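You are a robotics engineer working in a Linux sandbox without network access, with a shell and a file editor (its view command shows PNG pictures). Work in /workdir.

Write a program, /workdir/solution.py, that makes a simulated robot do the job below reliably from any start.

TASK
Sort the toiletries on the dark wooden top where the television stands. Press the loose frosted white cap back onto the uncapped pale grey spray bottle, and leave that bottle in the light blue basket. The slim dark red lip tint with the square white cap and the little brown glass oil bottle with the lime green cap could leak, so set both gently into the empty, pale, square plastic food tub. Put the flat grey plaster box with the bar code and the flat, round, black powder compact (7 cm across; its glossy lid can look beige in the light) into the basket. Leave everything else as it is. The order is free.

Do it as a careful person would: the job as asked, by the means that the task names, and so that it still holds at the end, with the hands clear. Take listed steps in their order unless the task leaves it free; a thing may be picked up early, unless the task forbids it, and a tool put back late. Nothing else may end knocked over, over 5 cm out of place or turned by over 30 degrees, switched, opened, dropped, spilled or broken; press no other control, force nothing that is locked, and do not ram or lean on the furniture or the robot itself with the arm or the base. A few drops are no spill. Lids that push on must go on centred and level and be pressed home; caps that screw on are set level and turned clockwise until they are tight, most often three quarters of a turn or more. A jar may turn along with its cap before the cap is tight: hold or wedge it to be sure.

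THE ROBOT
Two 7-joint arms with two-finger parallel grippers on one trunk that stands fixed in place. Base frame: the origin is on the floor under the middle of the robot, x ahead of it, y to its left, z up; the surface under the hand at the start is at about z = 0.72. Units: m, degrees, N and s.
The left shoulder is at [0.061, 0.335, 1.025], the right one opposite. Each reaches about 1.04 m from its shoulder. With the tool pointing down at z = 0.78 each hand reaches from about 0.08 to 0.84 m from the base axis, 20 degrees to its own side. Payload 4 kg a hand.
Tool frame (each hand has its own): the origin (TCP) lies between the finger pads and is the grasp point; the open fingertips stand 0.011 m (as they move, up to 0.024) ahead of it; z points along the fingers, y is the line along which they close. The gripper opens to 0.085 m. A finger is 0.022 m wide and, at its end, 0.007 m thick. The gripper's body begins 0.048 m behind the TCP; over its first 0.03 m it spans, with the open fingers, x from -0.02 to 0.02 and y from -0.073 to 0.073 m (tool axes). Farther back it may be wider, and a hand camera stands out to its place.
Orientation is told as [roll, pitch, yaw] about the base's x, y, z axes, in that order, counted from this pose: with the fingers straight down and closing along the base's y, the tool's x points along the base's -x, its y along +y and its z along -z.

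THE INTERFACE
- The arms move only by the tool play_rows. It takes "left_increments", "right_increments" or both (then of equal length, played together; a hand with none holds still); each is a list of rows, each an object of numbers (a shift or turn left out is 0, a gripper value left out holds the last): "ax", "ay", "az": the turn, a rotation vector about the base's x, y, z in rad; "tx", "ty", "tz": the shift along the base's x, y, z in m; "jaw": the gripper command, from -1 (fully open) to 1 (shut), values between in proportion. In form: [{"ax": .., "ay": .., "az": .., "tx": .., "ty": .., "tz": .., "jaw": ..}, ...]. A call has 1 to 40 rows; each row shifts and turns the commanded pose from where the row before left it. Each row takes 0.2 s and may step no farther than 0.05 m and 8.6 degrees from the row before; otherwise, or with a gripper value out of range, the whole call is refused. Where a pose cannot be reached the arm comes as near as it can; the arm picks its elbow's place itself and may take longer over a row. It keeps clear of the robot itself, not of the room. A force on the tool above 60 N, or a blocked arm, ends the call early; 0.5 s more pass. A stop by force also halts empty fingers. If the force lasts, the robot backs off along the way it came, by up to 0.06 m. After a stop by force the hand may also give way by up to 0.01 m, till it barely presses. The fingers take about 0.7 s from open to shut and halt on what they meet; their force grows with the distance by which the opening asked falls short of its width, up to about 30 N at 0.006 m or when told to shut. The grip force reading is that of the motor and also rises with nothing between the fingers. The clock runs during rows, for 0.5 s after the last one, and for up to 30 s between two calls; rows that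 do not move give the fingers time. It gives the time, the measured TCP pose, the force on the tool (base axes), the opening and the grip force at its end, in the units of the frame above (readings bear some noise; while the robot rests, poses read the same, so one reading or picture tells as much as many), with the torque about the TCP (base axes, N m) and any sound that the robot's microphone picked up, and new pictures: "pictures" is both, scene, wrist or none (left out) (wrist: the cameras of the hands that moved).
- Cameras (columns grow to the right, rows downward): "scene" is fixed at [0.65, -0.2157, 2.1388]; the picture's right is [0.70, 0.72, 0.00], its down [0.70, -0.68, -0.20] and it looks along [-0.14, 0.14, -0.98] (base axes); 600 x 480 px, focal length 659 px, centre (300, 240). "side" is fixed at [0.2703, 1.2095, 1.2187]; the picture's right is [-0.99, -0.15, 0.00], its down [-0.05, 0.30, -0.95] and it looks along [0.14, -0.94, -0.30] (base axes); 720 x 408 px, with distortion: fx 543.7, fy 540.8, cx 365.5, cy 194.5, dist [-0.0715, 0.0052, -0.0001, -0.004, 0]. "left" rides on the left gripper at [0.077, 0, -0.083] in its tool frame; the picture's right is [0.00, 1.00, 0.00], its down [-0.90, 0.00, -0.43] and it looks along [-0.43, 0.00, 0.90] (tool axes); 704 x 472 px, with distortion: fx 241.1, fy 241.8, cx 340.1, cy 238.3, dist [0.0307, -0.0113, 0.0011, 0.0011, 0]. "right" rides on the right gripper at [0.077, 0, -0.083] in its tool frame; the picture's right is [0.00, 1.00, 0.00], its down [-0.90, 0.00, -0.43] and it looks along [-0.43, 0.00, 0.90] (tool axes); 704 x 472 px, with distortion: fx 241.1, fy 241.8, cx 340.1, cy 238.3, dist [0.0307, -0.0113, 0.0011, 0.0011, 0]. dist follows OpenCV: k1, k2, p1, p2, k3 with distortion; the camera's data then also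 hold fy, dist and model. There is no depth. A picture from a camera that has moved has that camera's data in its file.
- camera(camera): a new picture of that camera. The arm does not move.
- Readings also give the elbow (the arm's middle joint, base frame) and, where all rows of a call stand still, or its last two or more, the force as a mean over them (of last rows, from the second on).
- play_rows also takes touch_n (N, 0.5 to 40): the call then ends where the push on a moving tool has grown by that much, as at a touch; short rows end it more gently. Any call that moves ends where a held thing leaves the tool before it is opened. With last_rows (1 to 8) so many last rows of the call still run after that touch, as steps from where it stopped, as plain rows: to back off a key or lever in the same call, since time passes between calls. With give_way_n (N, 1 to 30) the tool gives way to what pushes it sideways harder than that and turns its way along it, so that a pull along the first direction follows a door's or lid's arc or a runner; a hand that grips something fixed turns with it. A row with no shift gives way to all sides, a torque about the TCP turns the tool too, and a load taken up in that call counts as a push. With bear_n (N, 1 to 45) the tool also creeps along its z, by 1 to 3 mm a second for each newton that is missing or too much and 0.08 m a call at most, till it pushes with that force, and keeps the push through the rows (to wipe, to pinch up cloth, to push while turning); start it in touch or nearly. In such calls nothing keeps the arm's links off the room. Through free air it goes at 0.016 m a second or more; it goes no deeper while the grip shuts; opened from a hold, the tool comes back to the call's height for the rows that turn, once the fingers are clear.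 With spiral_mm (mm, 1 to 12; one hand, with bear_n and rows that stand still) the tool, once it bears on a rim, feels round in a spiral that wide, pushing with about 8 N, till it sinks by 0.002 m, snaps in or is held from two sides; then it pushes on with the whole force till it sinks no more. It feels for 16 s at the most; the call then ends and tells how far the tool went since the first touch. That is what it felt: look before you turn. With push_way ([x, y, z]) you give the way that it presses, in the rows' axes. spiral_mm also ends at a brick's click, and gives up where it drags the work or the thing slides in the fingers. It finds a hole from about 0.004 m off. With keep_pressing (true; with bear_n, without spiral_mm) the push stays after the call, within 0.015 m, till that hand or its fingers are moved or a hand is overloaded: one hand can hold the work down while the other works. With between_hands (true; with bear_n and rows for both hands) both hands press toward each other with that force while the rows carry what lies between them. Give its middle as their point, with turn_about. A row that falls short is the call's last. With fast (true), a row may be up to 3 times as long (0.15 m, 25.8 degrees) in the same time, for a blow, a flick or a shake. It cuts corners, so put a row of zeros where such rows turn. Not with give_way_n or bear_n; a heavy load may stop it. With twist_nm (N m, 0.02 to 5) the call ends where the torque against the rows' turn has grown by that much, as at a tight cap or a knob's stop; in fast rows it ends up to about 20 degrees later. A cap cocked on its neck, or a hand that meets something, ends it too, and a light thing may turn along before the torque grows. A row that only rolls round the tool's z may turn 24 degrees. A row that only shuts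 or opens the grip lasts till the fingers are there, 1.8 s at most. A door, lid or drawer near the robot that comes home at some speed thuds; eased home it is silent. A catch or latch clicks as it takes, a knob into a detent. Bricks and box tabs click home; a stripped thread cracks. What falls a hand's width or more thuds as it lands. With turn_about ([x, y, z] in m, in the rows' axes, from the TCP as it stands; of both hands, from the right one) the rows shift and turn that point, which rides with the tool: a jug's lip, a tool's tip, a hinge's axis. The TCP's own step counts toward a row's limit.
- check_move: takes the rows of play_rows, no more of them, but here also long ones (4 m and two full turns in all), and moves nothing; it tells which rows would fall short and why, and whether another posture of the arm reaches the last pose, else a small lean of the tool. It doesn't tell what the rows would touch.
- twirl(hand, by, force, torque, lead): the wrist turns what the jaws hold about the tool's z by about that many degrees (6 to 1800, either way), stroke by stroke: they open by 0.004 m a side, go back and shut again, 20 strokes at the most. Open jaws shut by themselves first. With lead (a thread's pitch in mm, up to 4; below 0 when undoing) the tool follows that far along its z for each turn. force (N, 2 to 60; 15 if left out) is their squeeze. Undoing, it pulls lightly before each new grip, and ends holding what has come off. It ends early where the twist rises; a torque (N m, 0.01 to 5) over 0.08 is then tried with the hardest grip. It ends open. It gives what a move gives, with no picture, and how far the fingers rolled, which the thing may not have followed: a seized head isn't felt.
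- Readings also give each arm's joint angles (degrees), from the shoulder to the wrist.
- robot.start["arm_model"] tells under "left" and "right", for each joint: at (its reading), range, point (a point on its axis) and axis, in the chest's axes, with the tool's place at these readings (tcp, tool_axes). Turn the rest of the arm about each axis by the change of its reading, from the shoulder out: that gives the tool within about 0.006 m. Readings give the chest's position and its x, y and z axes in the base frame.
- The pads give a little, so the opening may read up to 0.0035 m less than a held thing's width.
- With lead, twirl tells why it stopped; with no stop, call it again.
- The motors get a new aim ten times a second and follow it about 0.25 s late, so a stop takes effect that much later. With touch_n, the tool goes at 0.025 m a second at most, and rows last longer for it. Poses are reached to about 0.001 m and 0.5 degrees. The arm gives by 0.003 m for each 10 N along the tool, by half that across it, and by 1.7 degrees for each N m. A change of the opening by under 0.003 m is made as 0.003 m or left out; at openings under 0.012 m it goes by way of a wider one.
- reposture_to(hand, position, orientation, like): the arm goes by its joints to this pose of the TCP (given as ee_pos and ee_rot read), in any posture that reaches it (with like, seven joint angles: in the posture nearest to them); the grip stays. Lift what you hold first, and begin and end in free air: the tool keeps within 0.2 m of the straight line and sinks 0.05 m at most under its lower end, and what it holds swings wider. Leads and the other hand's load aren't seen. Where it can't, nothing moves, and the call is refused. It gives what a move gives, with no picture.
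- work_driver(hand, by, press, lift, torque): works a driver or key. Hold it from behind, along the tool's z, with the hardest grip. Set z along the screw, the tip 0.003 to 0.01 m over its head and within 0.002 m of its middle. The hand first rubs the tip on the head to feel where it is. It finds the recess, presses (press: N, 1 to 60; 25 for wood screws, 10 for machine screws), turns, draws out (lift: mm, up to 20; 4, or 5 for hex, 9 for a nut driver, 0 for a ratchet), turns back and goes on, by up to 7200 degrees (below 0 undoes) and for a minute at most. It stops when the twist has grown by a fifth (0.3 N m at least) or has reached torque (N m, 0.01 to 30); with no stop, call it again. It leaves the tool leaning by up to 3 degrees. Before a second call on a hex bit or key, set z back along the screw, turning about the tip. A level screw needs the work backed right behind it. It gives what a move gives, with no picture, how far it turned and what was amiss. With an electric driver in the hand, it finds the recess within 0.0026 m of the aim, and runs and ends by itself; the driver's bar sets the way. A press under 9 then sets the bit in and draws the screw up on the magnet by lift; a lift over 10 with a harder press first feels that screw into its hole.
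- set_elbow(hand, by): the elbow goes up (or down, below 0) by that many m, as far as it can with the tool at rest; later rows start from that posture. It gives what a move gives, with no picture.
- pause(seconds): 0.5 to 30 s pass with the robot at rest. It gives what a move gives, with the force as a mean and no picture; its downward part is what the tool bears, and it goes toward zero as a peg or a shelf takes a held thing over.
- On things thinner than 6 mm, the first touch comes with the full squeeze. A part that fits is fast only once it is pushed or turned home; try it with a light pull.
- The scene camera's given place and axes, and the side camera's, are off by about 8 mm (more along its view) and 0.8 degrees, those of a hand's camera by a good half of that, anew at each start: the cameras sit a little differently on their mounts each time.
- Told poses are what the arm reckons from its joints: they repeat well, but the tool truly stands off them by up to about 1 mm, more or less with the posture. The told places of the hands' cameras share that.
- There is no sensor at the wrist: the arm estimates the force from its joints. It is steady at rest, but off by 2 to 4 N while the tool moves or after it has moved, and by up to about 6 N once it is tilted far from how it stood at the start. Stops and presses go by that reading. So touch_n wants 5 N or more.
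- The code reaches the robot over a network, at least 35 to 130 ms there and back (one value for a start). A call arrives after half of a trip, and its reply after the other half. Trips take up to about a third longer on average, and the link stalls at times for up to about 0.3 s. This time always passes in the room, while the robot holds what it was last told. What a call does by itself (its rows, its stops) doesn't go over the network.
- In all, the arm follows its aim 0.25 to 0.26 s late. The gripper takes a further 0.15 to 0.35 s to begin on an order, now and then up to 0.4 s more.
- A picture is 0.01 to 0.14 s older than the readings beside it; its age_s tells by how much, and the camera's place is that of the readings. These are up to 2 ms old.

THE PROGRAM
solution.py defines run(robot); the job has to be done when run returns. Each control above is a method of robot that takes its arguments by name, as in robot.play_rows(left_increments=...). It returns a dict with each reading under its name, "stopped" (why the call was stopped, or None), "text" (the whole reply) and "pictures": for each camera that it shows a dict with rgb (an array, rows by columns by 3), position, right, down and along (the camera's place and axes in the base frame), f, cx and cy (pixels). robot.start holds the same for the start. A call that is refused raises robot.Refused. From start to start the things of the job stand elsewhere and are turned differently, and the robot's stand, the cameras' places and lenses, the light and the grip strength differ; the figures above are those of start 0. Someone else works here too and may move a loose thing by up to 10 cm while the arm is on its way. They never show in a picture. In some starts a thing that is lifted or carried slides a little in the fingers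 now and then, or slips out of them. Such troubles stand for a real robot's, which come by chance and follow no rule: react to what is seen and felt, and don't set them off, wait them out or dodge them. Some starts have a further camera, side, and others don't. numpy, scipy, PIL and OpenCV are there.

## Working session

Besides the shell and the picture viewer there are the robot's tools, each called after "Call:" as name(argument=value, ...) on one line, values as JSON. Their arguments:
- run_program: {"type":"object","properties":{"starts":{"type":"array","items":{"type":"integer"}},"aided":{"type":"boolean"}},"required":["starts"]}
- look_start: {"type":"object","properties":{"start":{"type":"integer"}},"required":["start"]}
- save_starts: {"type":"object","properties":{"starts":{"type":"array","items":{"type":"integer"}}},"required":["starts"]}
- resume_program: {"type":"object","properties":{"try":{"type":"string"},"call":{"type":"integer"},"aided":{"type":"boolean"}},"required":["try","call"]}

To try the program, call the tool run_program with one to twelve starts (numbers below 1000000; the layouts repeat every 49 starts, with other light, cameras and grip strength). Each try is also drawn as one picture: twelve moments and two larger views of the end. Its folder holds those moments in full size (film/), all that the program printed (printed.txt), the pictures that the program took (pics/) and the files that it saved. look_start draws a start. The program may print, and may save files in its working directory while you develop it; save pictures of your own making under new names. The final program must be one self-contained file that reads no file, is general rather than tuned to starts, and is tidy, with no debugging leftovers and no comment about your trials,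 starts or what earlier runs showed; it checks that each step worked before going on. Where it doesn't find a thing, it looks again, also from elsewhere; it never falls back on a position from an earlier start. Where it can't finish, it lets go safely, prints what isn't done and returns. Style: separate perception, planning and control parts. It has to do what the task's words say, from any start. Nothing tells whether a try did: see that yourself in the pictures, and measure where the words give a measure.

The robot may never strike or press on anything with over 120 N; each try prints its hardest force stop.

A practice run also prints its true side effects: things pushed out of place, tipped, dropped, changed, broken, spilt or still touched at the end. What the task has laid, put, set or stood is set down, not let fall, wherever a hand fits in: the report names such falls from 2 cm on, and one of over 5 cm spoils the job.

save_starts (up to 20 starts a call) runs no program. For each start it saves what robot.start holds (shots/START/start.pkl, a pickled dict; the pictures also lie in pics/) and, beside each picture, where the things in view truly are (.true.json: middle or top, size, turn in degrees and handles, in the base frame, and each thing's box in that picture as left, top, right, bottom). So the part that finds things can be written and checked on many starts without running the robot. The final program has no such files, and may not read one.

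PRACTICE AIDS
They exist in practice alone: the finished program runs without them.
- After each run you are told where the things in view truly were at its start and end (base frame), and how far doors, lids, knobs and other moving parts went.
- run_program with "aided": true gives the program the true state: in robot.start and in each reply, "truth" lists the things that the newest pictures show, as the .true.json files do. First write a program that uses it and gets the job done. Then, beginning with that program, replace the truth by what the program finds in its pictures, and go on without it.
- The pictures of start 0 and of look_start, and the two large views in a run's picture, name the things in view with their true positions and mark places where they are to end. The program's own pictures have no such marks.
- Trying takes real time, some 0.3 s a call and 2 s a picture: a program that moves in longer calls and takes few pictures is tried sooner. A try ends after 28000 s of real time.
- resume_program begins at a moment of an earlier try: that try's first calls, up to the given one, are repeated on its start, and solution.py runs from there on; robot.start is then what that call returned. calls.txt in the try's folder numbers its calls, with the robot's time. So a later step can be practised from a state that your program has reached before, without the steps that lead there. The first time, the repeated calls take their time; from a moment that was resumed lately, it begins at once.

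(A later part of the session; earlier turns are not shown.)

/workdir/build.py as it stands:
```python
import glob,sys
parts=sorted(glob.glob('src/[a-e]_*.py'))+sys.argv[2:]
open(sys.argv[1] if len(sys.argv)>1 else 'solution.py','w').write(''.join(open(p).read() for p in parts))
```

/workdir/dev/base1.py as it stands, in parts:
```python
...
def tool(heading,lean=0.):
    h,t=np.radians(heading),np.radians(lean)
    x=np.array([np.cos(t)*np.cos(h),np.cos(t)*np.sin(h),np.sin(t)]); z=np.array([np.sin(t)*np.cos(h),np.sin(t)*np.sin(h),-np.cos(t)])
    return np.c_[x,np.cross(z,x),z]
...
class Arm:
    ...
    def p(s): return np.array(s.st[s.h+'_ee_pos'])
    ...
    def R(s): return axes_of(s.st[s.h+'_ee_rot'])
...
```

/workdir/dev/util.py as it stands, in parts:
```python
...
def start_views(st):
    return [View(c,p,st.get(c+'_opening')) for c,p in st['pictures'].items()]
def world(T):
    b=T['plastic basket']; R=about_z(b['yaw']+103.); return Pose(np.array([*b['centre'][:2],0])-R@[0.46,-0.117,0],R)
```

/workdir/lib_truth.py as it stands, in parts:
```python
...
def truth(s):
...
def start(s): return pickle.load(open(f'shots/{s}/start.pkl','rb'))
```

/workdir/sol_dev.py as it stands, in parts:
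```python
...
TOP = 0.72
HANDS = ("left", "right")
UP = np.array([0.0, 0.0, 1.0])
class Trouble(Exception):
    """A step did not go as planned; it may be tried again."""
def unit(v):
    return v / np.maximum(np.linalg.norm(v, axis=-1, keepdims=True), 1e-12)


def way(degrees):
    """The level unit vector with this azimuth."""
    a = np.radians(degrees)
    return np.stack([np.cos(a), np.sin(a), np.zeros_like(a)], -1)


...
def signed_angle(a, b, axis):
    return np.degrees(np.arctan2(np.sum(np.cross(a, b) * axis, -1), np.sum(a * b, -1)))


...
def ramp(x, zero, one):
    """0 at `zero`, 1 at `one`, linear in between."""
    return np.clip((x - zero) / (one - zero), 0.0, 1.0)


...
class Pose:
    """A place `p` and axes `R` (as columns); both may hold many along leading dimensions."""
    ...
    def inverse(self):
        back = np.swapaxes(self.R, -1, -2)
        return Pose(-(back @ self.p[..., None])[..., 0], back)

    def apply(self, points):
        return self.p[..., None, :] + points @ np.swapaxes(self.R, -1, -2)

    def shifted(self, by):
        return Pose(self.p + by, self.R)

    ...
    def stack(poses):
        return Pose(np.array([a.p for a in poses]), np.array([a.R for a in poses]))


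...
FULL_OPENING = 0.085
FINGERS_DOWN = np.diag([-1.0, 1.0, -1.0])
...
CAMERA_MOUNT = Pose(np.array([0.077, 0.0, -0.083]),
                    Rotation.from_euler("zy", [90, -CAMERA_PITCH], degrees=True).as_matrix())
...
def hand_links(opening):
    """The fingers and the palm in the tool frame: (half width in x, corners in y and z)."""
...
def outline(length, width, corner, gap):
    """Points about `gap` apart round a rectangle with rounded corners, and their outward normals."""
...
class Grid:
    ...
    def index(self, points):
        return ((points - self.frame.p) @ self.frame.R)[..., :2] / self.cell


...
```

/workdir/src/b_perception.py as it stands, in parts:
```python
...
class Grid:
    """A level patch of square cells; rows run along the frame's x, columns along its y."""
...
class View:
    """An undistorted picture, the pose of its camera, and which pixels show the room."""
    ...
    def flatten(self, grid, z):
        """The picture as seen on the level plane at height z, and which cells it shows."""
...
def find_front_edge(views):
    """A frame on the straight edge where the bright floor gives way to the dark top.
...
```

```bash
cd /workdir; cat >> src/a_common.py <<'EOF'


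@dataclass(frozen=True)
class Colours:
    """How the top of a thing looks, in logarithms of the pixel values."""
    red: float          # red less green
    blue: float         # blue less green
    light: float        # brightness less that of the picture's bright parts
    contrast: float     # brightness less that just outside its outline
    spread: float       # from its dark parts to its bright ones


@dataclass(frozen=True)
class Thing:
    """A thing as it stands; its frame lies in the middle of its foot, x along its length."""
    name: str
    top: tuple                          # length, width and corner radius of its top face
    height: float
    looks: Callable[[Colours], float]   # 0 to 1: how well these colours fit
    rim: float = 0.0                    # for an open container, the width of its rim
    girth: float = 0.0                  # its diameter, where that exceeds the top's

    @property
    def round(self):
        return 2 * self.top[2] >= self.top[0]

    @property
    def symmetry(self):
        return 90 if self.top[0] == self.top[1] else 180

    @property
    def footprint(self):
        return (self.girth, self.girth, self.girth / 2) if self.girth else self.top

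    def edges(self, gap):
        """Points on the outline of its top, in its own frame, and their normals."""
        insets = [0.0, self.rim] if self.rim > 0.004 else [0.0]
        rings = [self.ring(inset, gap) for inset in insets]
        return np.vstack([r[0] for r in rings]), np.vstack([r[1] for r in rings])

    def ring(self, inset, gap):
        length, width, corner = self.top
        points, normals = outline(length - 2 * inset, width - 2 * inset, max(corner - inset, 0.0), gap)
        return points + self.height * UP, normals


BASKET = Thing("basket", (0.221, 0.161, 0.045), 0.109, lambda c: 1.0, rim=0.0065)
TUB = Thing("tub", (0.092, 0.092, 0.02), 0.05, lambda c: 1.0, rim=0.003)
BOTTLE = Thing("spray bottle", (0.021, 0.021, 0.0105), 0.132, lambda c: 1.0, girth=0.039)
CAP = Thing("cap", (0.039, 0.039, 0.0195), 0.036, lambda c: 1.0)
TINT = Thing("lip tint", (0.018, 0.018, 0.001), 0.101, lambda c: 1.0)
OIL = Thing("oil bottle", (0.015, 0.015, 0.0075), 0.073, lambda c: 1.0, girth=0.021)
PLASTERS = Thing("plaster box", (0.06, 0.047, 0.0), 0.018, lambda c: 1.0)
COMPACT = Thing("powder compact", (0.068, 0.068, 0.034), 0.016, lambda c: 1.0)
EOF
cat >> src/b_perception.py <<'EOF'


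def find_blue_patch(views, edge):
    """How far along the edge the largest light blue patch lies."""
    grid = Grid(edge.shifted(-edge.R[:, 1]), (20, 200), 0.01)
    evidence = np.zeros(grid.shape[1])
    for view in views:
        image, shown = view.flatten(grid, TOP + 0.07)
        red, green, blue = np.moveaxis(image, -1, 0)
        bright = ramp(blue - np.percentile(view.soft[..., 2], 90), -1.0, -0.5)
        evidence += (shown * bright * ramp(blue - red, 0.1, 0.3) * ramp(green - red, 0.05, 0.15)).sum(0)
    return ndimage.gaussian_filter1d(evidence, 8).argmax() * grid.cell - 1.0
EOF
cat > src/c_planning.py <<'EOF'


# ======================================================================================
# Planning: reach, clearance and paths
# ======================================================================================

SHOULDERS = {"left": np.array([0.06, 0.33, 1.025]), "right": np.array([0.06, -0.33, 1.025])}
UPPER_ARM, FOREARM, WRIST_TO_TCP = 0.4208, 0.3143, 0.3095
HEADINGS = np.arange(0.0, 360.0, 10.0)
PATH_STEP, PATH_TURN = 0.01, 2.0


def tool_axes(heading, lean):
    """Fingers down with the camera toward `heading`, then the tips swung that way by `lean`."""
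    heading, lean = np.broadcast_arrays(heading, np.radians(lean))
    ahead, cos, sin = way(heading), np.cos(lean)[..., None], np.sin(lean)[..., None]
    x, z = cos * ahead + sin * UP, sin * ahead - cos * UP
    return np.stack([x, np.cross(z, x), z], -1)


def posture(side, tool):
    """With the elbow up: the wrist's distance from the shoulder, its three angles and the elbow."""
    fingers = tool.R[..., 2]
    to_wrist = tool.p - WRIST_TO_TCP * fingers - SHOULDERS[side]
    reach, out = np.linalg.norm(to_wrist, axis=-1), unit(to_wrist)
    hinge = unit(np.cross(UP, out))
    cos = np.clip((UPPER_ARM ** 2 + reach ** 2 - FOREARM ** 2) / (2 * UPPER_ARM * reach), -1, 1)[..., None]
    elbow = UPPER_ARM * (cos * out + np.sqrt(1 - cos ** 2) * np.cross(out, hinge))
    forearm = unit(to_wrist - elbow)
    wrist_hinge = unit(np.cross(forearm, fingers))
    bend = np.degrees(np.arccos(np.clip(np.sum(forearm * fingers, -1), -1, 1)))
    return (reach, signed_angle(hinge, wrist_hinge, forearm), bend,
            signed_angle(-wrist_hinge, tool.R[..., 1], fingers), elbow + SHOULDERS[side])


def strain(side, tool):
    """About 0 in an easy posture, growing toward the joints' ends, infinite beyond them."""
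    reach, twist, bend, roll, _ = posture(side, tool)
    twist, roll = np.abs(twist), np.abs(roll)
    cost = (ramp(reach, 0.64, 0.72) ** 2 + 2 * ramp(reach, 0.42, 0.3) ** 2 + 2 * ramp(bend, 45, 15) ** 2
            + ramp(bend, 85, 110) ** 2 + ramp(twist, 20, 75) ** 2 + 2 * ramp(roll, 80, 160) ** 2)
    possible = (reach > 0.3) & (reach < 0.722) & (bend > 15) & (bend < 110) & (twist < 75) & (roll < 160)
    return np.where(possible, cost, np.inf)


@lru_cache(None)
def hand_balls(opening):
    """Centres and radii of balls, in the tool frame, that stand for the hand and its camera."""
    balls = []
    for half, corners in hand_links(opening):
        for a, b in zip(corners, corners[1:] + corners[:1]):
            n = int(np.ceil(np.hypot(a[0] - b[0], a[1] - b[1]) / 0.011))
            balls += [(x, *c, 0.0) for c in np.linspace(a, b, n, endpoint=False) for x in (-half, 0, half)]
    balls += [(0.0, 0.0, z, 0.047) for z in np.arange(-0.115, -0.34, -0.035)]
    balls += [(0.082, 0.0, -0.095, 0.032), (0.05, 0.0, -0.125, 0.03), (0.065, 0.0, -0.175, 0.04)]
    return np.array(balls)[:, :3], np.array(balls)[:, 3]


def distance_to(thing, pose, points):
    """Signed distance from the points to a thing, taken as a prism (its wall, if it is open)."""
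    local = (points - pose.p) @ pose.R
    length, width, corner = thing.footprint
    if thing.rim:
        taper = 2 * WALL_SLOPE * np.clip(thing.height - local[..., 2], 0, thing.height)
        length, width = length - taper, width - taper
    x, y = np.abs(local[..., 0]) - length / 2 + corner, np.abs(local[..., 1]) - width / 2 + corner
    across = np.hypot(np.maximum(x, 0), np.maximum(y, 0)) + np.minimum(np.maximum(x, y), 0) - corner
    if thing.rim:
        across = np.abs(across + thing.rim / 2) - thing.rim / 2
    above = local[..., 2] - thing.height
    return np.hypot(np.maximum(across, 0), np.maximum(above, 0)) + np.minimum(np.maximum(across, above), 0)


WALL_SLOPE = 0.15


class Room:
    """What is known of the room: the top's edge, a wall behind, the relief and the things."""

    def __init__(self, edge):
        self.edge = edge
        self.wall = 0.2
        self.level = TOP + 0.14
        self.distances = None
        self.things = {}

    def depth(self, points):
        return (points - self.edge.p) @ self.edge.R[:, 0]

    def clearance(self, points, radii=0.0, ignore=()):
        """The least gap between the room and the balls along the last axis but one."""
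        gap = np.minimum(self.wall - WALL_MARGIN - self.depth(points), points[..., 2] - self.level)
        for thing, pose in self.things.items():
            if thing not in ignore:
                gap = np.minimum(gap, distance_to(thing, pose, points))
        return (gap - radii).min(-1)

    def hand_clearance(self, tool, opening, ignore=()):
        centres, radii = hand_balls(round(opening, 3))
        return self.clearance(tool.apply(centres), radii, ignore)


WALL_MARGIN = 0.008


def straight(side, start, end, roll=None):
    """Poses in small steps from start to end, turning the way that keeps the wrist in its range."""
    swing_axis = np.cross(start.R[:, 2], end.R[:, 2])
    swing = unit(swing_axis) * np.arctan2(np.linalg.norm(swing_axis), start.R[:, 2] @ end.R[:, 2])
    turn = signed_angle(Rotation.from_rotvec(swing).apply(start.R[:, 1]), end.R[:, 1], end.R[:, 2])
    if roll is None:
        roll = posture(side, start)[3]
    if abs(turn) > 5:
        turn += 360 * np.round((posture(side, end)[3] - roll - turn) / 360)
    n = int(max(1, np.ceil(np.linalg.norm(end.p - start.p) / PATH_STEP),
                np.ceil(np.hypot(turn, np.degrees(np.linalg.norm(swing))) / PATH_TURN)))
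    part = np.arange(1, n + 1)[:, None] / n
    turns = Rotation.from_rotvec(part * swing) * Rotation.from_rotvec(part * start.R[:, 2] * np.radians(turn))
    return Pose(start.p + part * (end.p - start.p), turns.as_matrix() @ start.R)


def plan_view(room, sides, camera_place, target, heading):
    """The arm and tool pose that show the target best from about this place; None if there is none."""
    headings, leans, pulls = (a.ravel() for a in np.meshgrid(HEADINGS, np.arange(5.0, 56, 8), [0, 0.04, 0.08]))
    axes = tool_axes(headings, leans)
    best, best_cost = None, np.inf
    for side in sides:
        places = camera_place + pulls[:, None] * unit((SHOULDERS[side] - camera_place) * [1, 1, 0])
        tools = Pose(places - axes @ CAMERA_MOUNT.p, axes)
        seen = (tools @ CAMERA_MOUNT).inverse().apply(target[None])[:, 0]
        across, down = seen[:, 0] / seen[:, 2], seen[:, 1] / seen[:, 2]
        cost = (strain(side, tools) + 15 * pulls + 2 * across ** 2 + 4 * (down + 0.15) ** 2
                + 0.8 * (1 - way(headings) @ way(heading)))
        cost[(np.abs(across) > 0.8) | (down > 0.25) | (down < -0.7)] = np.inf
        for i in np.argsort(cost)[:200]:
            if cost[i] >= best_cost:
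                break
            if room.hand_clearance(tools[i], FULL_OPENING) > 0.02:
                best, best_cost = (side, tools[i]), cost[i]
    return best


def plan_survey(room, middle, sides=HANDS, span=0.48):
    """Viewing poses in a zigzag along the edge, to both sides of `middle`."""
    views = []
    for i, along in enumerate(np.arange(middle - span, middle + span + 0.01, 0.06)):
        place, target = room.edge.apply(np.array([[0.03 + 0.075 * (i % 2), along, TOP + 0.31],
                                                  [0.1, along, TOP]]))
        views.append(plan_view(room, sides, place, target, room.edge.yaw + (-40, 0, 40)[i % 3]))
    return [view for view in views if view]


def gap_to_line(points, a, b):
    part = np.clip((points - a) @ (b - a) / ((b - a) @ (b - a)), 0, 1)
    return np.linalg.norm(points - a - part[..., None] * (b - a), axis=-1)


def plan_parking(room, side, now, keep_free):
    """A resting pose in front of the top, away from the other arm's way to these places."""
    other = HANDS[side == "left"]
    bearings, radii = (a.ravel() for a in np.meshgrid(np.arange(-60.0, 81, 10), [0.36, 0.42]))
    places = SHOULDERS[side] + radii[:, None] * way(bearings) + 0.04 * UP
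    flat = np.array([1.0, 1.0, 0.0])
    gap = np.min([gap_to_line(places * flat, SHOULDERS[other] * flat, p * flat) for p in keep_free], 0)
    cost = (10 * ramp(gap, 0.32, 0.0) + 5 * ramp(room.depth(places), -0.05, 0.15)
            + np.linalg.norm(places - now.p, axis=1))
    i = cost.argmin()
    return Pose(places[i], tool_axes(bearings[i], 0.0))
EOF
cat > src/d_control.py <<'EOF'


# ======================================================================================
# Control
# ======================================================================================

def jaw_command(opening):
    return float(np.clip(1 - 2 * opening / FULL_OPENING, -1, 1))


def rows_along(start, path, stride):
    """Rows for play_rows that lead from `start` through every stride-th pose of the path."""
    count = len(path.p)
    rows, last = [], start
    for i in np.round(np.linspace(0, count, int(np.ceil(count / stride)) + 1)[1:]).astype(int) - 1:
        turn = Rotation.from_matrix(path.R[i] @ last.R.T).as_rotvec()
        rows.append(dict(zip(("tx", "ty", "tz", "ax", "ay", "az"), map(float, (*(path.p[i] - last.p), *turn)))))
        last = path[i]
    return rows


class Arm:
    """One arm: its latest readings and its moves."""

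    def __init__(self, robot, side):
        self.robot, self.side = robot, side
        self.reply = robot.start

    def read(self, name):
        return self.reply[f"{self.side}_{name}"]

    @property
    def pose(self):
        turn = Rotation.from_euler("xyz", self.read("ee_rot"), degrees=True).as_matrix()
        return Pose(np.array(self.read("ee_pos"), float), turn @ FINGERS_DOWN)

    @property
    def opening(self):
        return self.read("opening")

    @property
    def roll(self):
        return self.read("joint angles")[6] * (1 if self.side == "left" else -1)

    def play(self, rows, **options):
        self.reply = self.robot.play_rows(**{f"{self.side}_increments": rows}, **options)
        return self.reply["stopped"]

    def reaches(self, rows):
        return "fall short" not in self.robot.check_move(**{f"{self.side}_increments": rows})["text"]

    def follow(self, path, opening=None, stride=4):
        """Move through free air along the path."""
        rows = rows_along(self.pose, path, stride)
        if opening is not None:
            rows[0]["jaw"] = jaw_command(opening)
        for i in range(0, len(rows), 40):
            if not self.reaches(rows[i:i + 40]):
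                raise Trouble(f"the {self.side} arm cannot follow the path")
            if self.play(rows[i:i + 40]):
                raise Trouble(f"the {self.side} arm was stopped: {self.reply['stopped']}")

    def picture(self):
        picture = self.robot.camera(camera=self.side)["pictures"][self.side]
        return View(self.side, picture, self.opening)
EOF
cat > dev/collect.py <<'EOF'


import pickle
def run(robot):
    st=robot.start
    arms={s:Arm(robot,s) for s in HANDS}
    V=[View(c,p,st.get(c+'_opening')) for c,p in st['pictures'].items() if c!='side']
    edge=find_front_edge(V); mid=find_blue_patch(V,edge); room=Room(edge)
    survey=plan_survey(room,mid)
    log={'edge':(edge.p,edge.R),'truth':{}}
    def go(A,end,**k): A.follow(straight(A.side,A.pose,end,A.roll),**k)
    for A in arms.values():
        back=max(0,room.depth(A.pose.p)-0.03)
        if back>0: go(A,A.pose.shifted(-back*edge.R[:,0]))
    for side in ('right','left'):
        A=arms[side]; O=arms[HANDS[side=='left']]
        tools=[t for s,t in survey if s==side]
        if not tools: continue
        go(O,plan_parking(room,O.side,O.pose,[t.p for t in tools]))
        if np.linalg.norm(tools[0].p-A.pose.p)>np.linalg.norm(tools[-1].p-A.pose.p): tools.reverse()
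        for t in tools:
            try: go(A,t)
            except Trouble as e: print(e); continue
            r=robot.camera(camera=side)
            for x in r['truth']: log['truth'].setdefault(x['name'],x)
            print(side[0],np.round(A.read('joint angles')[2:]).astype(int).tolist(),round(float(strain(side,t)),1),int(1000*(posture(side,t)[4][2]-A.read('elbow')[2])),end=';')
    pickle.dump(log,open('log.pkl','wb'))
EOF
python build.py sol_dev.py; python - <<'EOF'
from dev.util import *
import time
for s in range(0,49,1):
    st=start(s); V=[v for v in start_views(st) if v.camera!='side']; W=world(truth(s)); t=time.time()
    e=find_front_edge(V); m=find_blue_patch(V,e); p=(W.inverse()@e).apply(np.array([[0,m,0]]))[0]
    sv=plan_survey(Room(e),m) if s in(0,2,11,20,35,41) else []
    print(s,round(p[1]+0.117,2),''.join(x[0][0] for x in sv),end=' | ')
print(time.time()-t)
EOF
```

```text
0 0.03 rrrrlrllllrrrrrlr | 1 0.01  | 2 0.04 llllllllrllllllll | 3 -0.03  | 4 -0.0  | 5 -0.04  | 6 -0.03  | 7 -0.03  | 8 -0.03  | 9 -0.0  | 10 -0.01  | 11 -0.02 rlrrrrrlrllllllll | 12 0.01  | 13 -0.01  | 14 -0.01  | 15 -0.04  | 16 0.0  | 17 -0.02  | 18 -0.01  | 19 -0.02  | 20 0.03 llllrlllrllllllll | 21 -0.01  | 22 -0.03  | 23 -0.02  | 24 -0.02  | 25 -0.04  | 26 -0.02  | 27 -0.01  | 28 -0.04  | 29 0.01  | 30 0.0  | 31 -0.01  | 32 -0.02  | 33 -0.0  | 34 0.0  | 35 -0.02 rrrrrrlrlllrrlrll | 36 0.03  | 37 -0.03  | 38 -0.02  | 39 -0.02  | 40 -0.05  | 41 -0.02 llllllllrllllllll | 42 -0.03  | 43 -0.02  | 44 -0.02  | 45 0.01  | 46 -0.01  | 47 -0.03  | 48 -0.05  | 0.08107447624206543
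```

```bash
cd /workdir; python - <<'EOF'
s=open('src/c_planning.py').read()
a=s.index('def plan_survey'); b=s.index('def gap_to_line')
s=s[:a]+'''def plan_survey(room, middle, span=0.48):
    """Viewing poses in a zigzag along the edge to both sides of `middle`, a half for each arm."""
    views = []
    count = round(span / 0.06)
    for side, other, sign in (("right", "left", -1), ("left", "right", 1)):
        for i in range(-1 if side == "right" else 0, count + 1)[::sign]:
            along = middle + sign * 0.06 * i
            place, target = room.edge.apply(np.array([[0.03 + 0.075 * ((i + (sign > 0)) % 2), along, TOP + 0.31],
                                                      [0.1, along, TOP]]))
            heading = room.edge.yaw + (-40, 0, 40)[i % 3]
            views.append(plan_view(room, [side], place, target, heading)
                         or plan_view(room, [other], place, target, heading))
    return [view for view in views if view]


'''+s[b:]
s=s.replace("    best, best_cost = None, np.inf\n    for side in sides:\n        places = camera_place","    best, best_cost = None, 4.0\n    for side in sides:\n        places = camera_place")
open('src/c_planning.py','w').write(s)
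EOF
python build.py sol_dev.py; python - <<'EOF'
from dev.util import *
import time
for s in (0,2,11,20,35,41,12,46,14):
    st=start(s); V=[v for v in start_views(st) if v.camera!='side']; W=world(truth(s)); t=time.time()
    e=find_front_edge(V); m=find_blue_patch(V,e)
    sv=plan_survey(Room(e),m)
    print(s,' '.join('%s%d/%d/%.1f'%(a[0],(W.inverse()@t).yaw,np.degrees(np.arcsin(t.R[2,0])),strain(a,t)) for a,t in sv))
print(time.time()-t)
EOF
python build.py solution.py dev/collect.py
```

```text
0 r29/21/0.2 r9/13/0.0 r-80/13/0.2 r49/13/0.0 r70/13/0.4 r-40/13/0.0 r90/13/0.2 r-10/13/0.0 r-19/21/0.2 r49/13/0.0 l-40/13/0.0 l0/21/0.0 l29/13/0.0 l-90/13/0.0 l20/13/0.0 l49/13/0.3 l-59/13/0.0 l-69/13/0.5 l59/13/0.1
2 r-45/21/2.1 r-24/5/0.5 r-14/21/0.8 r14/13/0.1 r25/21/0.1 r-4/13/0.1 r35/21/0.0 r4/13/0.0 r14/29/0.1 r45/21/0.0 l-35/13/0.0 l-5/21/0.0 l35/13/0.0 l-24/29/0.1 l14/21/0.1 l14/29/0.0 l25/29/0.1 l25/37/0.2 l35/37/0.3
11 r70/13/0.0 r0/13/0.0 r-10/21/0.0 r40/13/0.0 r10/29/0.1 r20/21/0.0 r29/29/0.0 r50/29/0.3 r50/37/0.3 r59/37/0.3 l-40/13/0.0 l-30/13/0.1 l59/13/0.0 l-10/21/0.1 l0/13/0.0 l10/21/0.0 l-19/13/0.0 l10/29/0.1 l40/13/0.0
20 r145/5/1.0 r-14/5/0.1 r-5/21/0.4 r25/13/0.0 r25/21/0.0 r-4/13/0.1 r35/21/0.0 r14/21/0.0 r25/29/0.1 r65/21/0.1 l-24/21/0.0 l-14/29/0.1 l45/21/0.0 l-14/29/0.0 l25/29/0.1 l35/29/0.0 l25/37/0.3 l25/37/0.3 l45/37/0.8
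35 r29/21/0.0 r0/13/0.0 r-59/21/0.0 r40/13/0.0 r40/21/0.0 r-40/13/0.0 r50/21/0.1 r0/13/0.0 r-30/21/0.0 r40/13/0.0 l-40/13/0.0 l0/29/0.1 l29/13/0.0 l-70/21/0.0 l0/13/0.0 l29/21/0.0 l-40/13/0.0 l40/21/0.0 l40/13/0.0
41 l35/21/0.0 r-35/5/1.3 r-35/21/1.4 r-5/5/0.2 r4/21/0.4 r-4/13/0.1 r35/21/0.0 r4/13/0.0 r4/21/0.1 r45/13/0.0 l-35/13/0.0 l-14/21/0.0 l45/13/0.0 l-35/21/0.0 l4/13/0.0 l45/21/0.0 l14/29/0.0 l14/29/0.0 l45/29/0.2
12 r80/13/0.0 r0/13/0.0 r-10/21/0.0 r40/13/0.0 r10/29/0.1 r10/21/0.0 r29/29/0.0 r50/29/0.2 r40/37/0.4 r50/37/0.2 l-40/13/0.0 l-30/13/0.1 l59/13/0.0 l-10/21/0.1 l0/13/0.0 l10/21/0.0 l-19/13/0.0 l10/29/0.1 l40/13/0.0
46 r20/21/0.0 r0/13/0.0 r-59/21/0.1 r40/13/0.0 r40/21/0.1 r-40/13/0.0 r59/21/0.0 r0/13/0.0 r-30/21/0.0 r40/13/0.0 l-40/13/0.0 l0/21/0.0 l29/13/0.0 l-70/21/0.1 l0/13/0.0 l29/21/0.0 l-40/13/0.0 l40/21/0.1 l40/13/0.0
14 l25/29/0.1 r-45/5/1.7 r-45/21/1.9 r-14/5/0.4 r-5/21/0.6 r-4/13/0.1 r35/21/0.1 r4/13/0.0 r4/21/0.1 r35/13/0.0 l-45/13/0.0 l-24/21/0.0 l35/13/0.0 l-35/21/0.0 l4/13/0.0 l45/21/0.0 l14/21/0.1 l14/29/0.0 l45/29/0.1
0.10054397583007812
```

```bash
cd /workdir; python - <<'EOF'
s=open('src/c_planning.py').read()
s=s.replace('''for side, other, sign in (("right", "left", -1), ("left", "right", 1)):''','''for side, sign in (("right", -1), ("left", 1)):''')
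s=s.replace('''            views.append(plan_view(room, [side], place, target, heading)
                         or plan_view(room, [other], place, target, heading))
''','''            views.append(plan_view(room, [side], place, target, heading))
''').replace("None, 4.0","None, 3.0")
open('src/c_planning.py','w').write(s)
EOF
python build.py solution.py dev/collect.py
```

```text
(no output)
```

Call:
run_program(starts=[4,14,35,12,41,1], aided=true)

```text
start 4: the program ran to its end; ended at 51 s after 60 calls; force stops 0; side effects: none; picture: runs/013_start4/film.png
truly, at the start (base frame, m): face mist bottle middle [0.517, -0.091, 0.779], turned -15.0 degrees; lip tint middle [0.604, 0.062, 0.757], turned -110.0 degrees; food box middle [0.838, 0.212, 0.745], turned 81.0 degrees; hair oil bottle middle [0.799, 0.078, 0.755], turned -135.0 degrees; powder compact middle [0.689, 0.142, 0.725], turned 139.0 degrees; plastic basket middle [0.561, -0.019, 0.774], turned -148.0 degrees; plaster box middle [0.326, -0.201, 0.729], turned -85.0 degrees; television middle [0.609, -0.277, 0.925], turned -135.0 degrees; face mist bottle button middle [0.517, -0.091, 0.848], slid to -0.0 (shut 0.0, open 0.005); face mist bottle cap middle [0.481, -0.184, 0.738], turned -135.0 degrees; floss box lid middle [0.461, -0.271, 0.733], turned to -0.0 degrees (shut 0.0, open 105.0); body scrub tube middle [0.5, -0.048, 0.782], turned 144.0 degrees; floss box middle [0.461, -0.271, 0.725], turned -148.0 degrees; eraser middle [0.427, -0.264, 0.724], turned -130.0 degrees; pill box lid middle [0.371, -0.196, 0.732], turned to -0.0 degrees (shut 0.0, open 105.0); paper slip middle [0.417, -0.157, 0.72], its own corners [[0.427, -0.107, 0.72], [0.369, -0.174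, 0.72], [0.407, -0.206, 0.72], [0.465, -0.14, 0.72]], 100% lying open
truly, at the end (base frame, m): face mist bottle middle [0.517, -0.091, 0.779], turned -15.0 degrees; lip tint middle [0.604, 0.062, 0.757], turned -110.0 degrees; food box middle [0.838, 0.212, 0.745], turned 81.0 degrees; hair oil bottle middle [0.799, 0.078, 0.755], turned -135.0 degrees; powder compact middle [0.689, 0.142, 0.725], turned 139.0 degrees; plastic basket middle [0.561, -0.019, 0.774], turned -148.0 degrees; plaster box middle [0.326, -0.201, 0.729], turned -85.0 degrees; toner cap middle [1.112, 0.21, 0.844], turned -85.0 degrees; lid middle [0.799, 0.078, 0.787], turned -135.0 degrees; toner bottle middle [1.112, 0.21, 0.79], turned -85.0 degrees; eye cream jar lid middle [1.091, 0.164, 0.762], turned -135.0 degrees; powder compact lid middle [0.69, 0.143, 0.735], turned to -0.0 degrees (shut 0.0, open 110.0); eye cream jar middle [1.091, 0.164, 0.745], turned -135.0 degrees; sun cream tube middle [1.153, 0.217, 0.779], turned 60.0 degrees; violet perfume cap middle [1.15, 0.175, 0.788], turned -85.0 degrees; baby oil cap middle [1.136, 0.113, 0.837], turned -127.0 degrees
truly, parts that move: face mist bottle button slides from 0 (shut) to 5 (open) mm: -0 at the start, -0 to -0 on the way, -0 at the end; floss box lid turns from 0 (shut) to 105 (open) degrees: -0 at the start, -0 to -0 on the way, -0 at the end; pill box lid turns from 0 (shut) to 105 (open) degrees: -0 at the start, -0 to -0 on the way, -0 at the end; powder compact lid turns from 0 (shut) to 110 (open) degrees: -0 at the start, -0 to -0 on the way, -0 at the end; television power button slides from 0 (shut) to 2 (open) mm: -0 at the start, -0 to -0 on the way, -0 at the end
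r [-32, 131, 4, 55, -122] 2.2 0;r [-40, 122, 24, 66, -162] 2.0 6;r [-57, 123, 16, 53, -106] 0.6 3;r [-49, 118, 40, 64, -138] 0.7 15;r [-49, 109, 37, 61, -116] 0.1 18;r [-52, 112, 52, 58, -109] 0.0 24;r [-47, 90, 43, 68, -105] 0.0 32;r [-38, 72, 48, 80, -120] 0.2 25;r [-50, 72, 49, 73, -80] 0.0 43;l [-30, 77, 9, 60, 55] 0.0 14;l [-32, 99, -1, 41, 52] 0.0 10;l [0, 82, 5, 51, -21] 0.0 0;l [-32, 77, 2, 58, 71] 0.0 17;l [-17, 63, 4, 63, 36] 0.0 6;l [8, 83, 4, 42, -24] 0.0 0;l [-17, 51, 2, 60, 37] 0.1 6;l [-24, 58, -3, 51, 50] 0.0 10;l [1, 43, 0, 50, -2] 0.3 -1;

start 14: the program ran to its end; ended at 47 s after 60 calls; force stops 0; side effects: none; picture: runs/013_start14/film.png
truly, at the start (base frame, m): face mist bottle middle [0.517, -0.091, 0.779], turned -15.0 degrees; lip tint middle [0.604, 0.062, 0.757], turned -110.0 degrees; food box middle [0.835, 0.25, 0.745], turned 19.0 degrees; hair oil bottle middle [0.799, 0.078, 0.755], turned -135.0 degrees; powder compact middle [0.916, 0.152, 0.725], turned 22.0 degrees; plastic basket middle [0.561, -0.019, 0.774], turned -148.0 degrees; plaster box middle [0.326, -0.201, 0.729], turned -85.0 degrees; television middle [0.609, -0.277, 0.925], turned -135.0 degrees; face mist bottle button middle [0.517, -0.091, 0.848], slid to -0.0 (shut 0.0, open 0.005); lip tint cap middle [0.604, 0.062, 0.803], turned -110.0 degrees; face wash tube middle [0.525, 0.012, 0.782], turned 95.0 degrees; day cream tube middle [0.497, -0.006, 0.78], turned 116.0 degrees; body scrub tube middle [0.5, -0.048, 0.782], turned 144.0 degrees; baby shoe middle [0.622, -0.002, 0.774]; baby shoe middle [0.574, -0.036, 0.774]; day cream tube cap middle [0.497, -0.006, 0.732], turned 116.0 degrees
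truly, at the end (base frame, m): face mist bottle middle [0.517, -0.091, 0.779], turned -15.0 degrees; lip tint middle [0.604, 0.062, 0.757], turned -110.0 degrees; food box middle [0.835, 0.25, 0.745], turned 19.0 degrees; hair oil bottle middle [0.799, 0.078, 0.755], turned -135.0 degrees; powder compact middle [0.916, 0.152, 0.725], turned 22.0 degrees; plastic basket middle [0.561, -0.019, 0.774], turned -148.0 degrees; plaster box middle [0.326, -0.201, 0.729], turned -85.0 degrees; lip tint cap middle [0.604, 0.062, 0.803], turned -110.0 degrees; face mist bottle button middle [0.517, -0.091, 0.848], slid to -0.0 (shut 0.0, open 0.005); face wash tube middle [0.525, 0.012, 0.782], turned 95.0 degrees; baby shoe middle [0.574, -0.036, 0.774]; baby shoe middle [0.622, -0.002, 0.774]; day cream tube middle [0.497, -0.006, 0.78], turned 116.0 degrees; body scrub tube middle [0.5, -0.048, 0.782], turned 144.0 degrees; soap box middle [0.616, 0.002, 0.74], turned -58.0 degrees; face mask box middle [0.567, -0.043, 0.74], turned -148.0 degrees
truly, parts that move: face mist bottle button slides from 0 (shut) to 5 (open) mm: -0 at the start, -0 to -0 on the way, -0 at the end; pill box lid turns from 0 (shut) to 105 (open) degrees: -0 at the start, -0 to -0 on the way, -0 at the end; floss box lid turns from 0 (shut) to 105 (open) degrees: -0 at the start, -0 to -0 on the way, -0 at the end; powder compact lid turns from 0 (shut) to 110 (open) degrees: -0 at the start, -0 to -0 on the way, -0 at the end; television power button slides from 0 (shut) to 2 (open) mm: -0 at the start, -0 to -0 on the way, -0 at the end
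r [-14, 130, 5, 54, -115] 1.7 0;r [-18, 121, 19, 64, -154] 1.9 1;r [-22, 120, 10, 53, -101] 0.4 0;r [-28, 116, 33, 60, -132] 0.6 5;r [-26, 105, 26, 58, -110] 0.1 5;r [-33, 114, 44, 48, -97] 0.1 7;r [-26, 86, 30, 65, -101] 0.0 9;r [-22, 73, 38, 74, -111] 0.1 9;r [-34, 72, 37, 66, -71] 0.0 18;l [2, 52, 1, 46, -4] 0.1 1;l [-20, 62, -2, 45, 37] 0.0 6;l [-13, 51, 2, 58, 24] 0.1 3;l [3, 81, 4, 42, -14] 0.0 0;l [-14, 60, 5, 63, 25] 0.0 5;l [-32, 72, 3, 60, 69] 0.0 17;l [0, 77, 5, 54, -22] 0.0 0;l [-30, 93, 1, 43, 49] 0.0 12;l [-29, 69, 10, 64, 54] 0.0 15;

start 35: the program ran to its end; ended at 59 s after 61 calls; force stops 0; side effects: none; picture: runs/013_start35/film.png
truly, at the start (base frame, m): face mist bottle middle [0.68, -0.199, 0.779], turned 30.0 degrees; lip tint middle [0.633, -0.029, 0.757], turned -65.0 degrees; food box middle [0.639, 0.426, 0.745], turned -127.0 degrees; hair oil bottle middle [0.76, 0.12, 0.755], turned -90.0 degrees; powder compact middle [0.777, 0.239, 0.725], turned -12.0 degrees; plastic basket middle [0.66, -0.117, 0.774], turned -103.0 degrees; plaster box middle [0.622, -0.412, 0.729], turned -40.0 degrees; face mist bottle button middle [0.68, -0.199, 0.848], slid to -0.0 (shut 0.0, open 0.005); day cream tube middle [0.606, -0.153, 0.78], turned 161.0 degrees; face wash tube middle [0.612, -0.12, 0.782], turned 140.0 degrees; body scrub tube middle [0.638, -0.18, 0.782], turned -171.0 degrees; lip tint cap middle [0.633, -0.029, 0.803], turned -65.0 degrees; baby shoe middle [0.682, -0.12, 0.774]
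truly, at the end (base frame, m): face mist bottle middle [0.68, -0.199, 0.779], turned 30.0 degrees; lip tint middle [0.633, -0.029, 0.757], turned -65.0 degrees; food box middle [0.639, 0.426, 0.745], turned -127.0 degrees; hair oil bottle middle [0.76, 0.12, 0.755], turned -90.0 degrees; powder compact middle [0.777, 0.239, 0.725], turned -12.0 degrees; plastic basket middle [0.66, -0.117, 0.774], turned -103.0 degrees; plaster box middle [0.622, -0.412, 0.729], turned -40.0 degrees; lip tint cap middle [0.633, -0.029, 0.803], turned -65.0 degrees; face wash tube middle [0.612, -0.12, 0.782], turned 140.0 degrees; day cream tube middle [0.606, -0.153, 0.78], turned 161.0 degrees; face mist bottle button middle [0.68, -0.199, 0.848], slid to -0.0 (shut 0.0, open 0.005); body scrub tube middle [0.638, -0.18, 0.782], turned -171.0 degrees; baby shoe middle [0.682, -0.12, 0.774]; baby shoe middle [0.691, -0.062, 0.774]; face mask box middle [0.681, -0.129, 0.74], turned -103.0 degrees; soap box middle [0.684, -0.063, 0.74], turned -13.0 degrees
truly, parts that move: face mist bottle button slides from 0 (shut) to 5 (open) mm: -0 at the start, -0 to -0 on the way, -0 at the end; pill box lid turns from 0 (shut) to 105 (open) degrees: -0 at the start, -0 to -0 on the way, -0 at the end; earbud case lid turns from 0 (shut) to 105 (open) degrees: -0 at the start, -0 to -0 on the way, -0 at the end; powder compact lid turns from 0 (shut) to 110 (open) degrees: -0 at the start, -0 to -0 on the way, -0 at the end; television power button slides from 0 (shut) to 2 (open) mm: -0 at the start, -0 to -0 on the way, -0 at the end
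r [-22, 86, 11, 50, 10] 0.0 6;r [10, 100, 20, 46, -78] 0.0 0;r [-22, 95, 20, 48, -33] 0.0 5;r [-51, 108, 13, 37, 38] 0.1 27;r [-9, 91, 18, 53, -63] 0.0 0;r [-49, 107, 10, 39, 46] 0.0 25;r [-41, 84, 16, 57, 45] 0.0 25;r [1, 105, 25, 42, -72] 0.0 0;r [-36, 87, 20, 52, 10] 0.0 18;r [-56, 85, 21, 55, 53] 0.0 53;l [1, 93, 12, 50, -54] 0.0 0;l [7, 109, 24, 42, -77] 0.0 0;l [-29, 94, 10, 48, 26] 0.0 10;l [29, 103, 8, 43, -64] 0.0 6;l [12, 89, -1, 49, -25] 0.0 1;l [-22, 97, -7, 41, 53] 0.0 5;l [21, 59, -4, 71, -66] 0.0 5;l [23, 88, 13, 38, -59] 0.1 5;l [-5, 60, 4, 61, -2] 0.0 1;

start 12: the program ran to its end; ended at 46 s after 63 calls; force stops 0; side effects: none; picture: runs/013_start12/film.png
truly, at the start (base frame, m): face mist bottle middle [0.481, 0.351, 0.779], turned 30.0 degrees; lip tint middle [0.433, 0.521, 0.757], turned -65.0 degrees; food box middle [0.515, 0.922, 0.745], turned -64.0 degrees; hair oil bottle middle [0.56, 0.67, 0.755], turned -90.0 degrees; powder compact middle [0.448, 0.676, 0.725], turned -113.0 degrees; plastic basket middle [0.461, 0.433, 0.774], turned -103.0 degrees; plaster box middle [0.423, 0.138, 0.729], turned -40.0 degrees; lip tint cap middle [0.433, 0.521, 0.803], turned -65.0 degrees; lid middle [0.56, 0.67, 0.787], turned -90.0 degrees; baby shoe middle [0.491, 0.488, 0.774]; cotton pad box middle [0.593, 0.551, 0.775], turned -90.0 degrees; face mist bottle button middle [0.481, 0.351, 0.848], slid to -0.0 (shut 0.0, open 0.005); face wash tube middle [0.413, 0.43, 0.782], turned 140.0 degrees; baby shoe middle [0.482, 0.43, 0.774]; powder compact lid middle [0.448, 0.676, 0.735], turned to -0.0 degrees (shut 0.0, open 110.0); soap box middle [0.484, 0.487, 0.74], turned -13.0 degrees
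truly, at the end (base frame, m): face mist bottle middle [0.481, 0.351, 0.779], turned 30.0 degrees; lip tint middle [0.433, 0.521, 0.757], turned -65.0 degrees; food box middle [0.515, 0.922, 0.745], turned -64.0 degrees; hair oil bottle middle [0.56, 0.67, 0.755], turned -90.0 degrees; powder compact middle [0.448, 0.676, 0.725], turned -113.0 degrees; plastic basket middle [0.461, 0.433, 0.774], turned -103.0 degrees; plaster box middle [0.423, 0.138, 0.729], turned -40.0 degrees; lip tint cap middle [0.433, 0.521, 0.803], turned -65.0 degrees; face mist bottle button middle [0.481, 0.351, 0.848], slid to -0.0 (shut 0.0, open 0.005); face wash tube middle [0.413, 0.43, 0.782], turned 140.0 degrees; baby shoe middle [0.491, 0.488, 0.774]; baby shoe middle [0.482, 0.43, 0.774]; day cream tube middle [0.406, 0.397, 0.78], turned 161.0 degrees; body scrub tube middle [0.438, 0.37, 0.782], turned -171.0 degrees; soap box middle [0.484, 0.487, 0.74], turned -13.0 degrees; face mask box middle [0.481, 0.421, 0.74], turned -103.0 degrees
truly, parts that move: face mist bottle button slides from 0 (shut) to 5 (open) mm: -0 at the start, -0 to -0 on the way, -0 at the end; powder compact lid turns from 0 (shut) to 110 (open) degrees: -0 at the start, -0 to -0 on the way, -0 at the end; pill box lid turns from 0 (shut) to 105 (open) degrees: -0 at the start, -0 to -0 on the way, -0 at the end; earbud case lid turns from 0 (shut) to 105 (open) degrees: -0 at the start, -0 to -0 on the way, -0 at the end; floss box lid turns from 0 (shut) to 105 (open) degrees: -0 at the start, -0 to -0 on the way, -0 at the end; television power button slides from 0 (shut) to 2 (open) mm: -0 at the start, -0 to -0 on the way, -0 at the end
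r [18, 112, -22, 46, 70] 0.0 1;r [45, 95, -17, 52, -31] 0.0 20;r [53, 94, -14, 51, -57] 0.0 34;r [27, 85, -18, 52, 4] 0.0 7;r [44, 84, -7, 44, -51] 0.1 29;r [36, 55, -13, 64, -44] 0.0 18;r [33, 67, -9, 45, -34] 0.0 15;r [17, 48, -12, 49, -7] 0.2 3;r [30, 43, -7, 47, -32] 0.4 10;r [20, 47, -9, 40, -14] 0.2 5;l [10, 61, -13, 62, 25] 0.0 0;l [-20, 83, -18, 45, 71] 0.1 6;l [-17, 62, -1, 71, 77] 0.0 6;l [-17, 102, -15, 40, 62] 0.0 2;l [-13, 95, -4, 50, 51] 0.0 2;l [-24, 112, -16, 42, 78] 0.1 5;l [36, 112, -5, 42, -32] 0.0 4;l [12, 118, -21, 48, 92] 0.1 0;l [7, 110, -19, 51, 84] 0.0 0;

start 41: the program ran to its end; ended at 48 s after 58 calls; force stops 0; side effects: none; picture: runs/013_start41/film.png
truly, at the start (base frame, m): face mist bottle middle [0.553, -0.056, 0.779], turned -15.0 degrees; lip tint middle [0.639, 0.098, 0.757], turned -110.0 degrees; food box middle [0.951, 0.418, 0.745], turned -97.0 degrees; hair oil bottle middle [0.834, 0.113, 0.755], turned -135.0 degrees; powder compact middle [0.773, 0.238, 0.725], turned 82.0 degrees; plastic basket middle [0.596, 0.016, 0.774], turned -148.0 degrees; plaster box middle [0.361, -0.165, 0.729], turned -85.0 degrees; lip tint cap middle [0.639, 0.098, 0.803], turned -110.0 degrees; face mist bottle button middle [0.553, -0.056, 0.848], slid to -0.0 (shut 0.0, open 0.005); face wash tube middle [0.56, 0.048, 0.782], turned 95.0 degrees; day cream tube middle [0.533, 0.029, 0.78], turned 116.0 degrees; television middle [0.645, -0.241, 0.925], turned -135.0 degrees; body scrub tube middle [0.536, -0.012, 0.782], turned 144.0 degrees; baby shoe middle [0.657, 0.033, 0.774]; baby shoe middle [0.61, -0.001, 0.774]; pill box lid middle [0.407, -0.16, 0.732], turned to -0.0 degrees (shut 0.0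, open 105.0)
truly, at the end (base frame, m): face mist bottle middle [0.553, -0.056, 0.779], turned -15.0 degrees; lip tint middle [0.639, 0.098, 0.757], turned -110.0 degrees; food box middle [0.951, 0.418, 0.745], turned -97.0 degrees; hair oil bottle middle [0.834, 0.113, 0.755], turned -135.0 degrees; powder compact middle [0.773, 0.238, 0.725], turned 82.0 degrees; plastic basket middle [0.596, 0.016, 0.774], turned -148.0 degrees; plaster box middle [0.361, -0.165, 0.729], turned -85.0 degrees; powder compact lid middle [0.773, 0.238, 0.735], turned to -0.0 degrees (shut 0.0, open 110.0); lid middle [0.834, 0.113, 0.787], turned -135.0 degrees; toner cap middle [1.147, 0.245, 0.844], turned -85.0 degrees; toner bottle middle [1.147, 0.245, 0.79], turned -85.0 degrees; eye cream jar lid middle [1.126, 0.199, 0.762], turned -135.0 degrees; lip tint cap middle [0.639, 0.098, 0.803], turned -110.0 degrees; eye cream jar middle [1.126, 0.199, 0.745], turned -135.0 degrees; television power button middle [0.849, 0.028, 0.759], slid to -0.0 (shut 0.0, open 0.002); cloudy pouch middle [0.972, 0.053, 0.726]
truly, parts that move: face mist bottle button slides from 0 (shut) to 5 (open) mm: -0 at the start, -0 to -0 on the way, -0 at the end; pill box lid turns from 0 (shut) to 105 (open) degrees: -0 at the start, -0 to -0 on the way, -0 at the end; earbud case lid turns from 0 (shut) to 105 (open) degrees: -0 at the start, -0 to -0 on the way, -0 at the end; floss box lid turns from 0 (shut) to 105 (open) degrees: -0 at the start, -0 to -0 on the way, -0 at the end; powder compact lid turns from 0 (shut) to 110 (open) degrees: -0 at the start, -0 to -0 on the way, -0 at the end; television power button slides from 0 (shut) to 2 (open) mm: -0 at the start, -0 to -0 on the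 way, -0 at the end
r [3, 128, 6, 53, -111] 1.3 0;r [5, 119, 16, 61, -142] 1.4 0;r [-4, 118, 7, 52, -89] 0.2 0;r [-6, 114, 28, 54, -116] 0.4 1;r [-4, 99, 17, 58, -101] 0.1 0;r [-10, 108, 33, 45, -86] 0.0 1;r [-7, 78, 19, 66, -92] 0.0 1;r [-3, 64, 24, 73, -100] 0.1 0;r [-17, 67, 23, 63, -51] 0.0 5;l [-21, 72, 4, 61, 52] 0.0 8;l [-22, 96, -6, 40, 47] 0.0 5;l [9, 74, 0, 55, -26] 0.0 0;l [-25, 68, -2, 64, 75] 0.0 13;l [-8, 57, -1, 64, 31] 0.0 2;l [6, 78, -2, 43, -6] 0.0 0;l [-13, 54, -5, 48, 33] 0.0 3;l [-16, 56, -7, 49, 42] 0.0 4;l [3, 47, -4, 49, 2] 0.2 1;

start 1: the program ran to its end; ended at 70 s after 65 calls; force stops 0; side effects: none; picture: runs/013_start1/film.png
truly, at the start (base frame, m): face mist bottle middle [0.48, -0.199, 0.779], turned 30.0 degrees; lip tint middle [0.433, -0.029, 0.757], turned -65.0 degrees; food box middle [0.558, 0.427, 0.745], turned -118.0 degrees; hair oil bottle middle [0.56, 0.12, 0.755], turned -90.0 degrees; powder compact middle [0.577, 0.243, 0.725], turned -29.0 degrees; plastic basket middle [0.46, -0.117, 0.774], turned -103.0 degrees; plaster box middle [0.422, -0.411, 0.729], turned -40.0 degrees; face mist bottle button middle [0.48, -0.199, 0.848], slid to -0.0 (shut 0.0, open 0.005); lid middle [0.56, 0.12, 0.787], turned -90.0 degrees; television middle [0.676, -0.265, 0.925], turned -90.0 degrees; lip tint cap middle [0.433, -0.029, 0.803], turned -65.0 degrees; body scrub tube middle [0.438, -0.18, 0.782], turned -171.0 degrees; face wash tube middle [0.412, -0.12, 0.782], turned 140.0 degrees; day cream tube middle [0.406, -0.153, 0.78], turned 161.0 degrees; baby shoe middle [0.482, -0.12, 0.774]; baby shoe middle [0.491, -0.062, 0.774]
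truly, at the end (base frame, m): face mist bottle middle [0.48, -0.199, 0.779], turned 30.0 degrees; lip tint middle [0.433, -0.029, 0.757], turned -65.0 degrees; food box middle [0.558, 0.427, 0.745], turned -118.0 degrees; hair oil bottle middle [0.56, 0.12, 0.755], turned -90.0 degrees; powder compact middle [0.577, 0.243, 0.725], turned -29.0 degrees; plastic basket middle [0.46, -0.117, 0.774], turned -103.0 degrees; plaster box middle [0.422, -0.411, 0.729], turned -40.0 degrees; lip tint cap middle [0.433, -0.029, 0.803], turned -65.0 degrees; face mist bottle button middle [0.48, -0.199, 0.848], slid to -0.0 (shut 0.0, open 0.005); face wash tube middle [0.412, -0.12, 0.782], turned 140.0 degrees; baby shoe middle [0.491, -0.062, 0.774]; baby shoe middle [0.482, -0.12, 0.774]; day cream tube middle [0.406, -0.153, 0.78], turned 161.0 degrees; body scrub tube middle [0.438, -0.18, 0.782], turned -171.0 degrees; soap box middle [0.484, -0.063, 0.74], turned -13.0 degrees; face mask box middle [0.481, -0.129, 0.74], turned -103.0 degrees
truly, parts that move: face mist bottle button slides from 0 (shut) to 5 (open) mm: -0 at the start, -0 to -0 on the way, -0 at the end; pill box lid turns from 0 (shut) to 105 (open) degrees: -0 at the start, -0 to -0 on the way, -0 at the end; floss box lid turns from 0 (shut) to 105 (open) degrees: -0 at the start, -0 to -0 on the way, -0 at the end; earbud case lid turns from 0 (shut) to 105 (open) degrees: -0 at the start, -0 to -0 on the way, -0 at the end; powder compact lid turns from 0 (shut) to 110 (open) degrees: -0 at the start, -0 to -0 on the way, -0 at the end; television power button slides from 0 (shut) to 2 (open) mm: -0 at the start, -0 to -0 on the way, -0 at the end
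r [-10, 108, -2, 40, 21] 0.0 1;r [34, 115, 14, 45, -88] 0.2 5;r [16, 113, 8, 44, -57] 0.0 1;r [-41, 119, -4, 47, 81] 0.3 5;r [-6, 112, 18, 49, -85] 0.0 0;r [-66, 117, 13, 51, 74] 0.4 29;r [-53, 112, 10, 46, 51] 0.0 19;r [-16, 116, 21, 52, -103] 0.2 0;r [-43, 112, 9, 42, 35] 0.0 11;r [-53, 113, 3, 42, 67] 0.1 24;l [-4, 114, 17, 46, -71] 0.0 0;l [-6, 120, 19, 49, -97] 0.3 0;l [-32, 112, -1, 45, 61] 0.0 6;l [28, 115, 7, 50, -91] 0.2 2;l [17, 111, 6, 43, -47] 0.0 1;l [-10, 114, -12, 44, 65] 0.0 0;l [27, 89, -2, 58, -74] 0.0 7;l [24, 104, 12, 42, -67] 0.0 2;l [2, 90, 1, 48, -9] 0.0 0;
```

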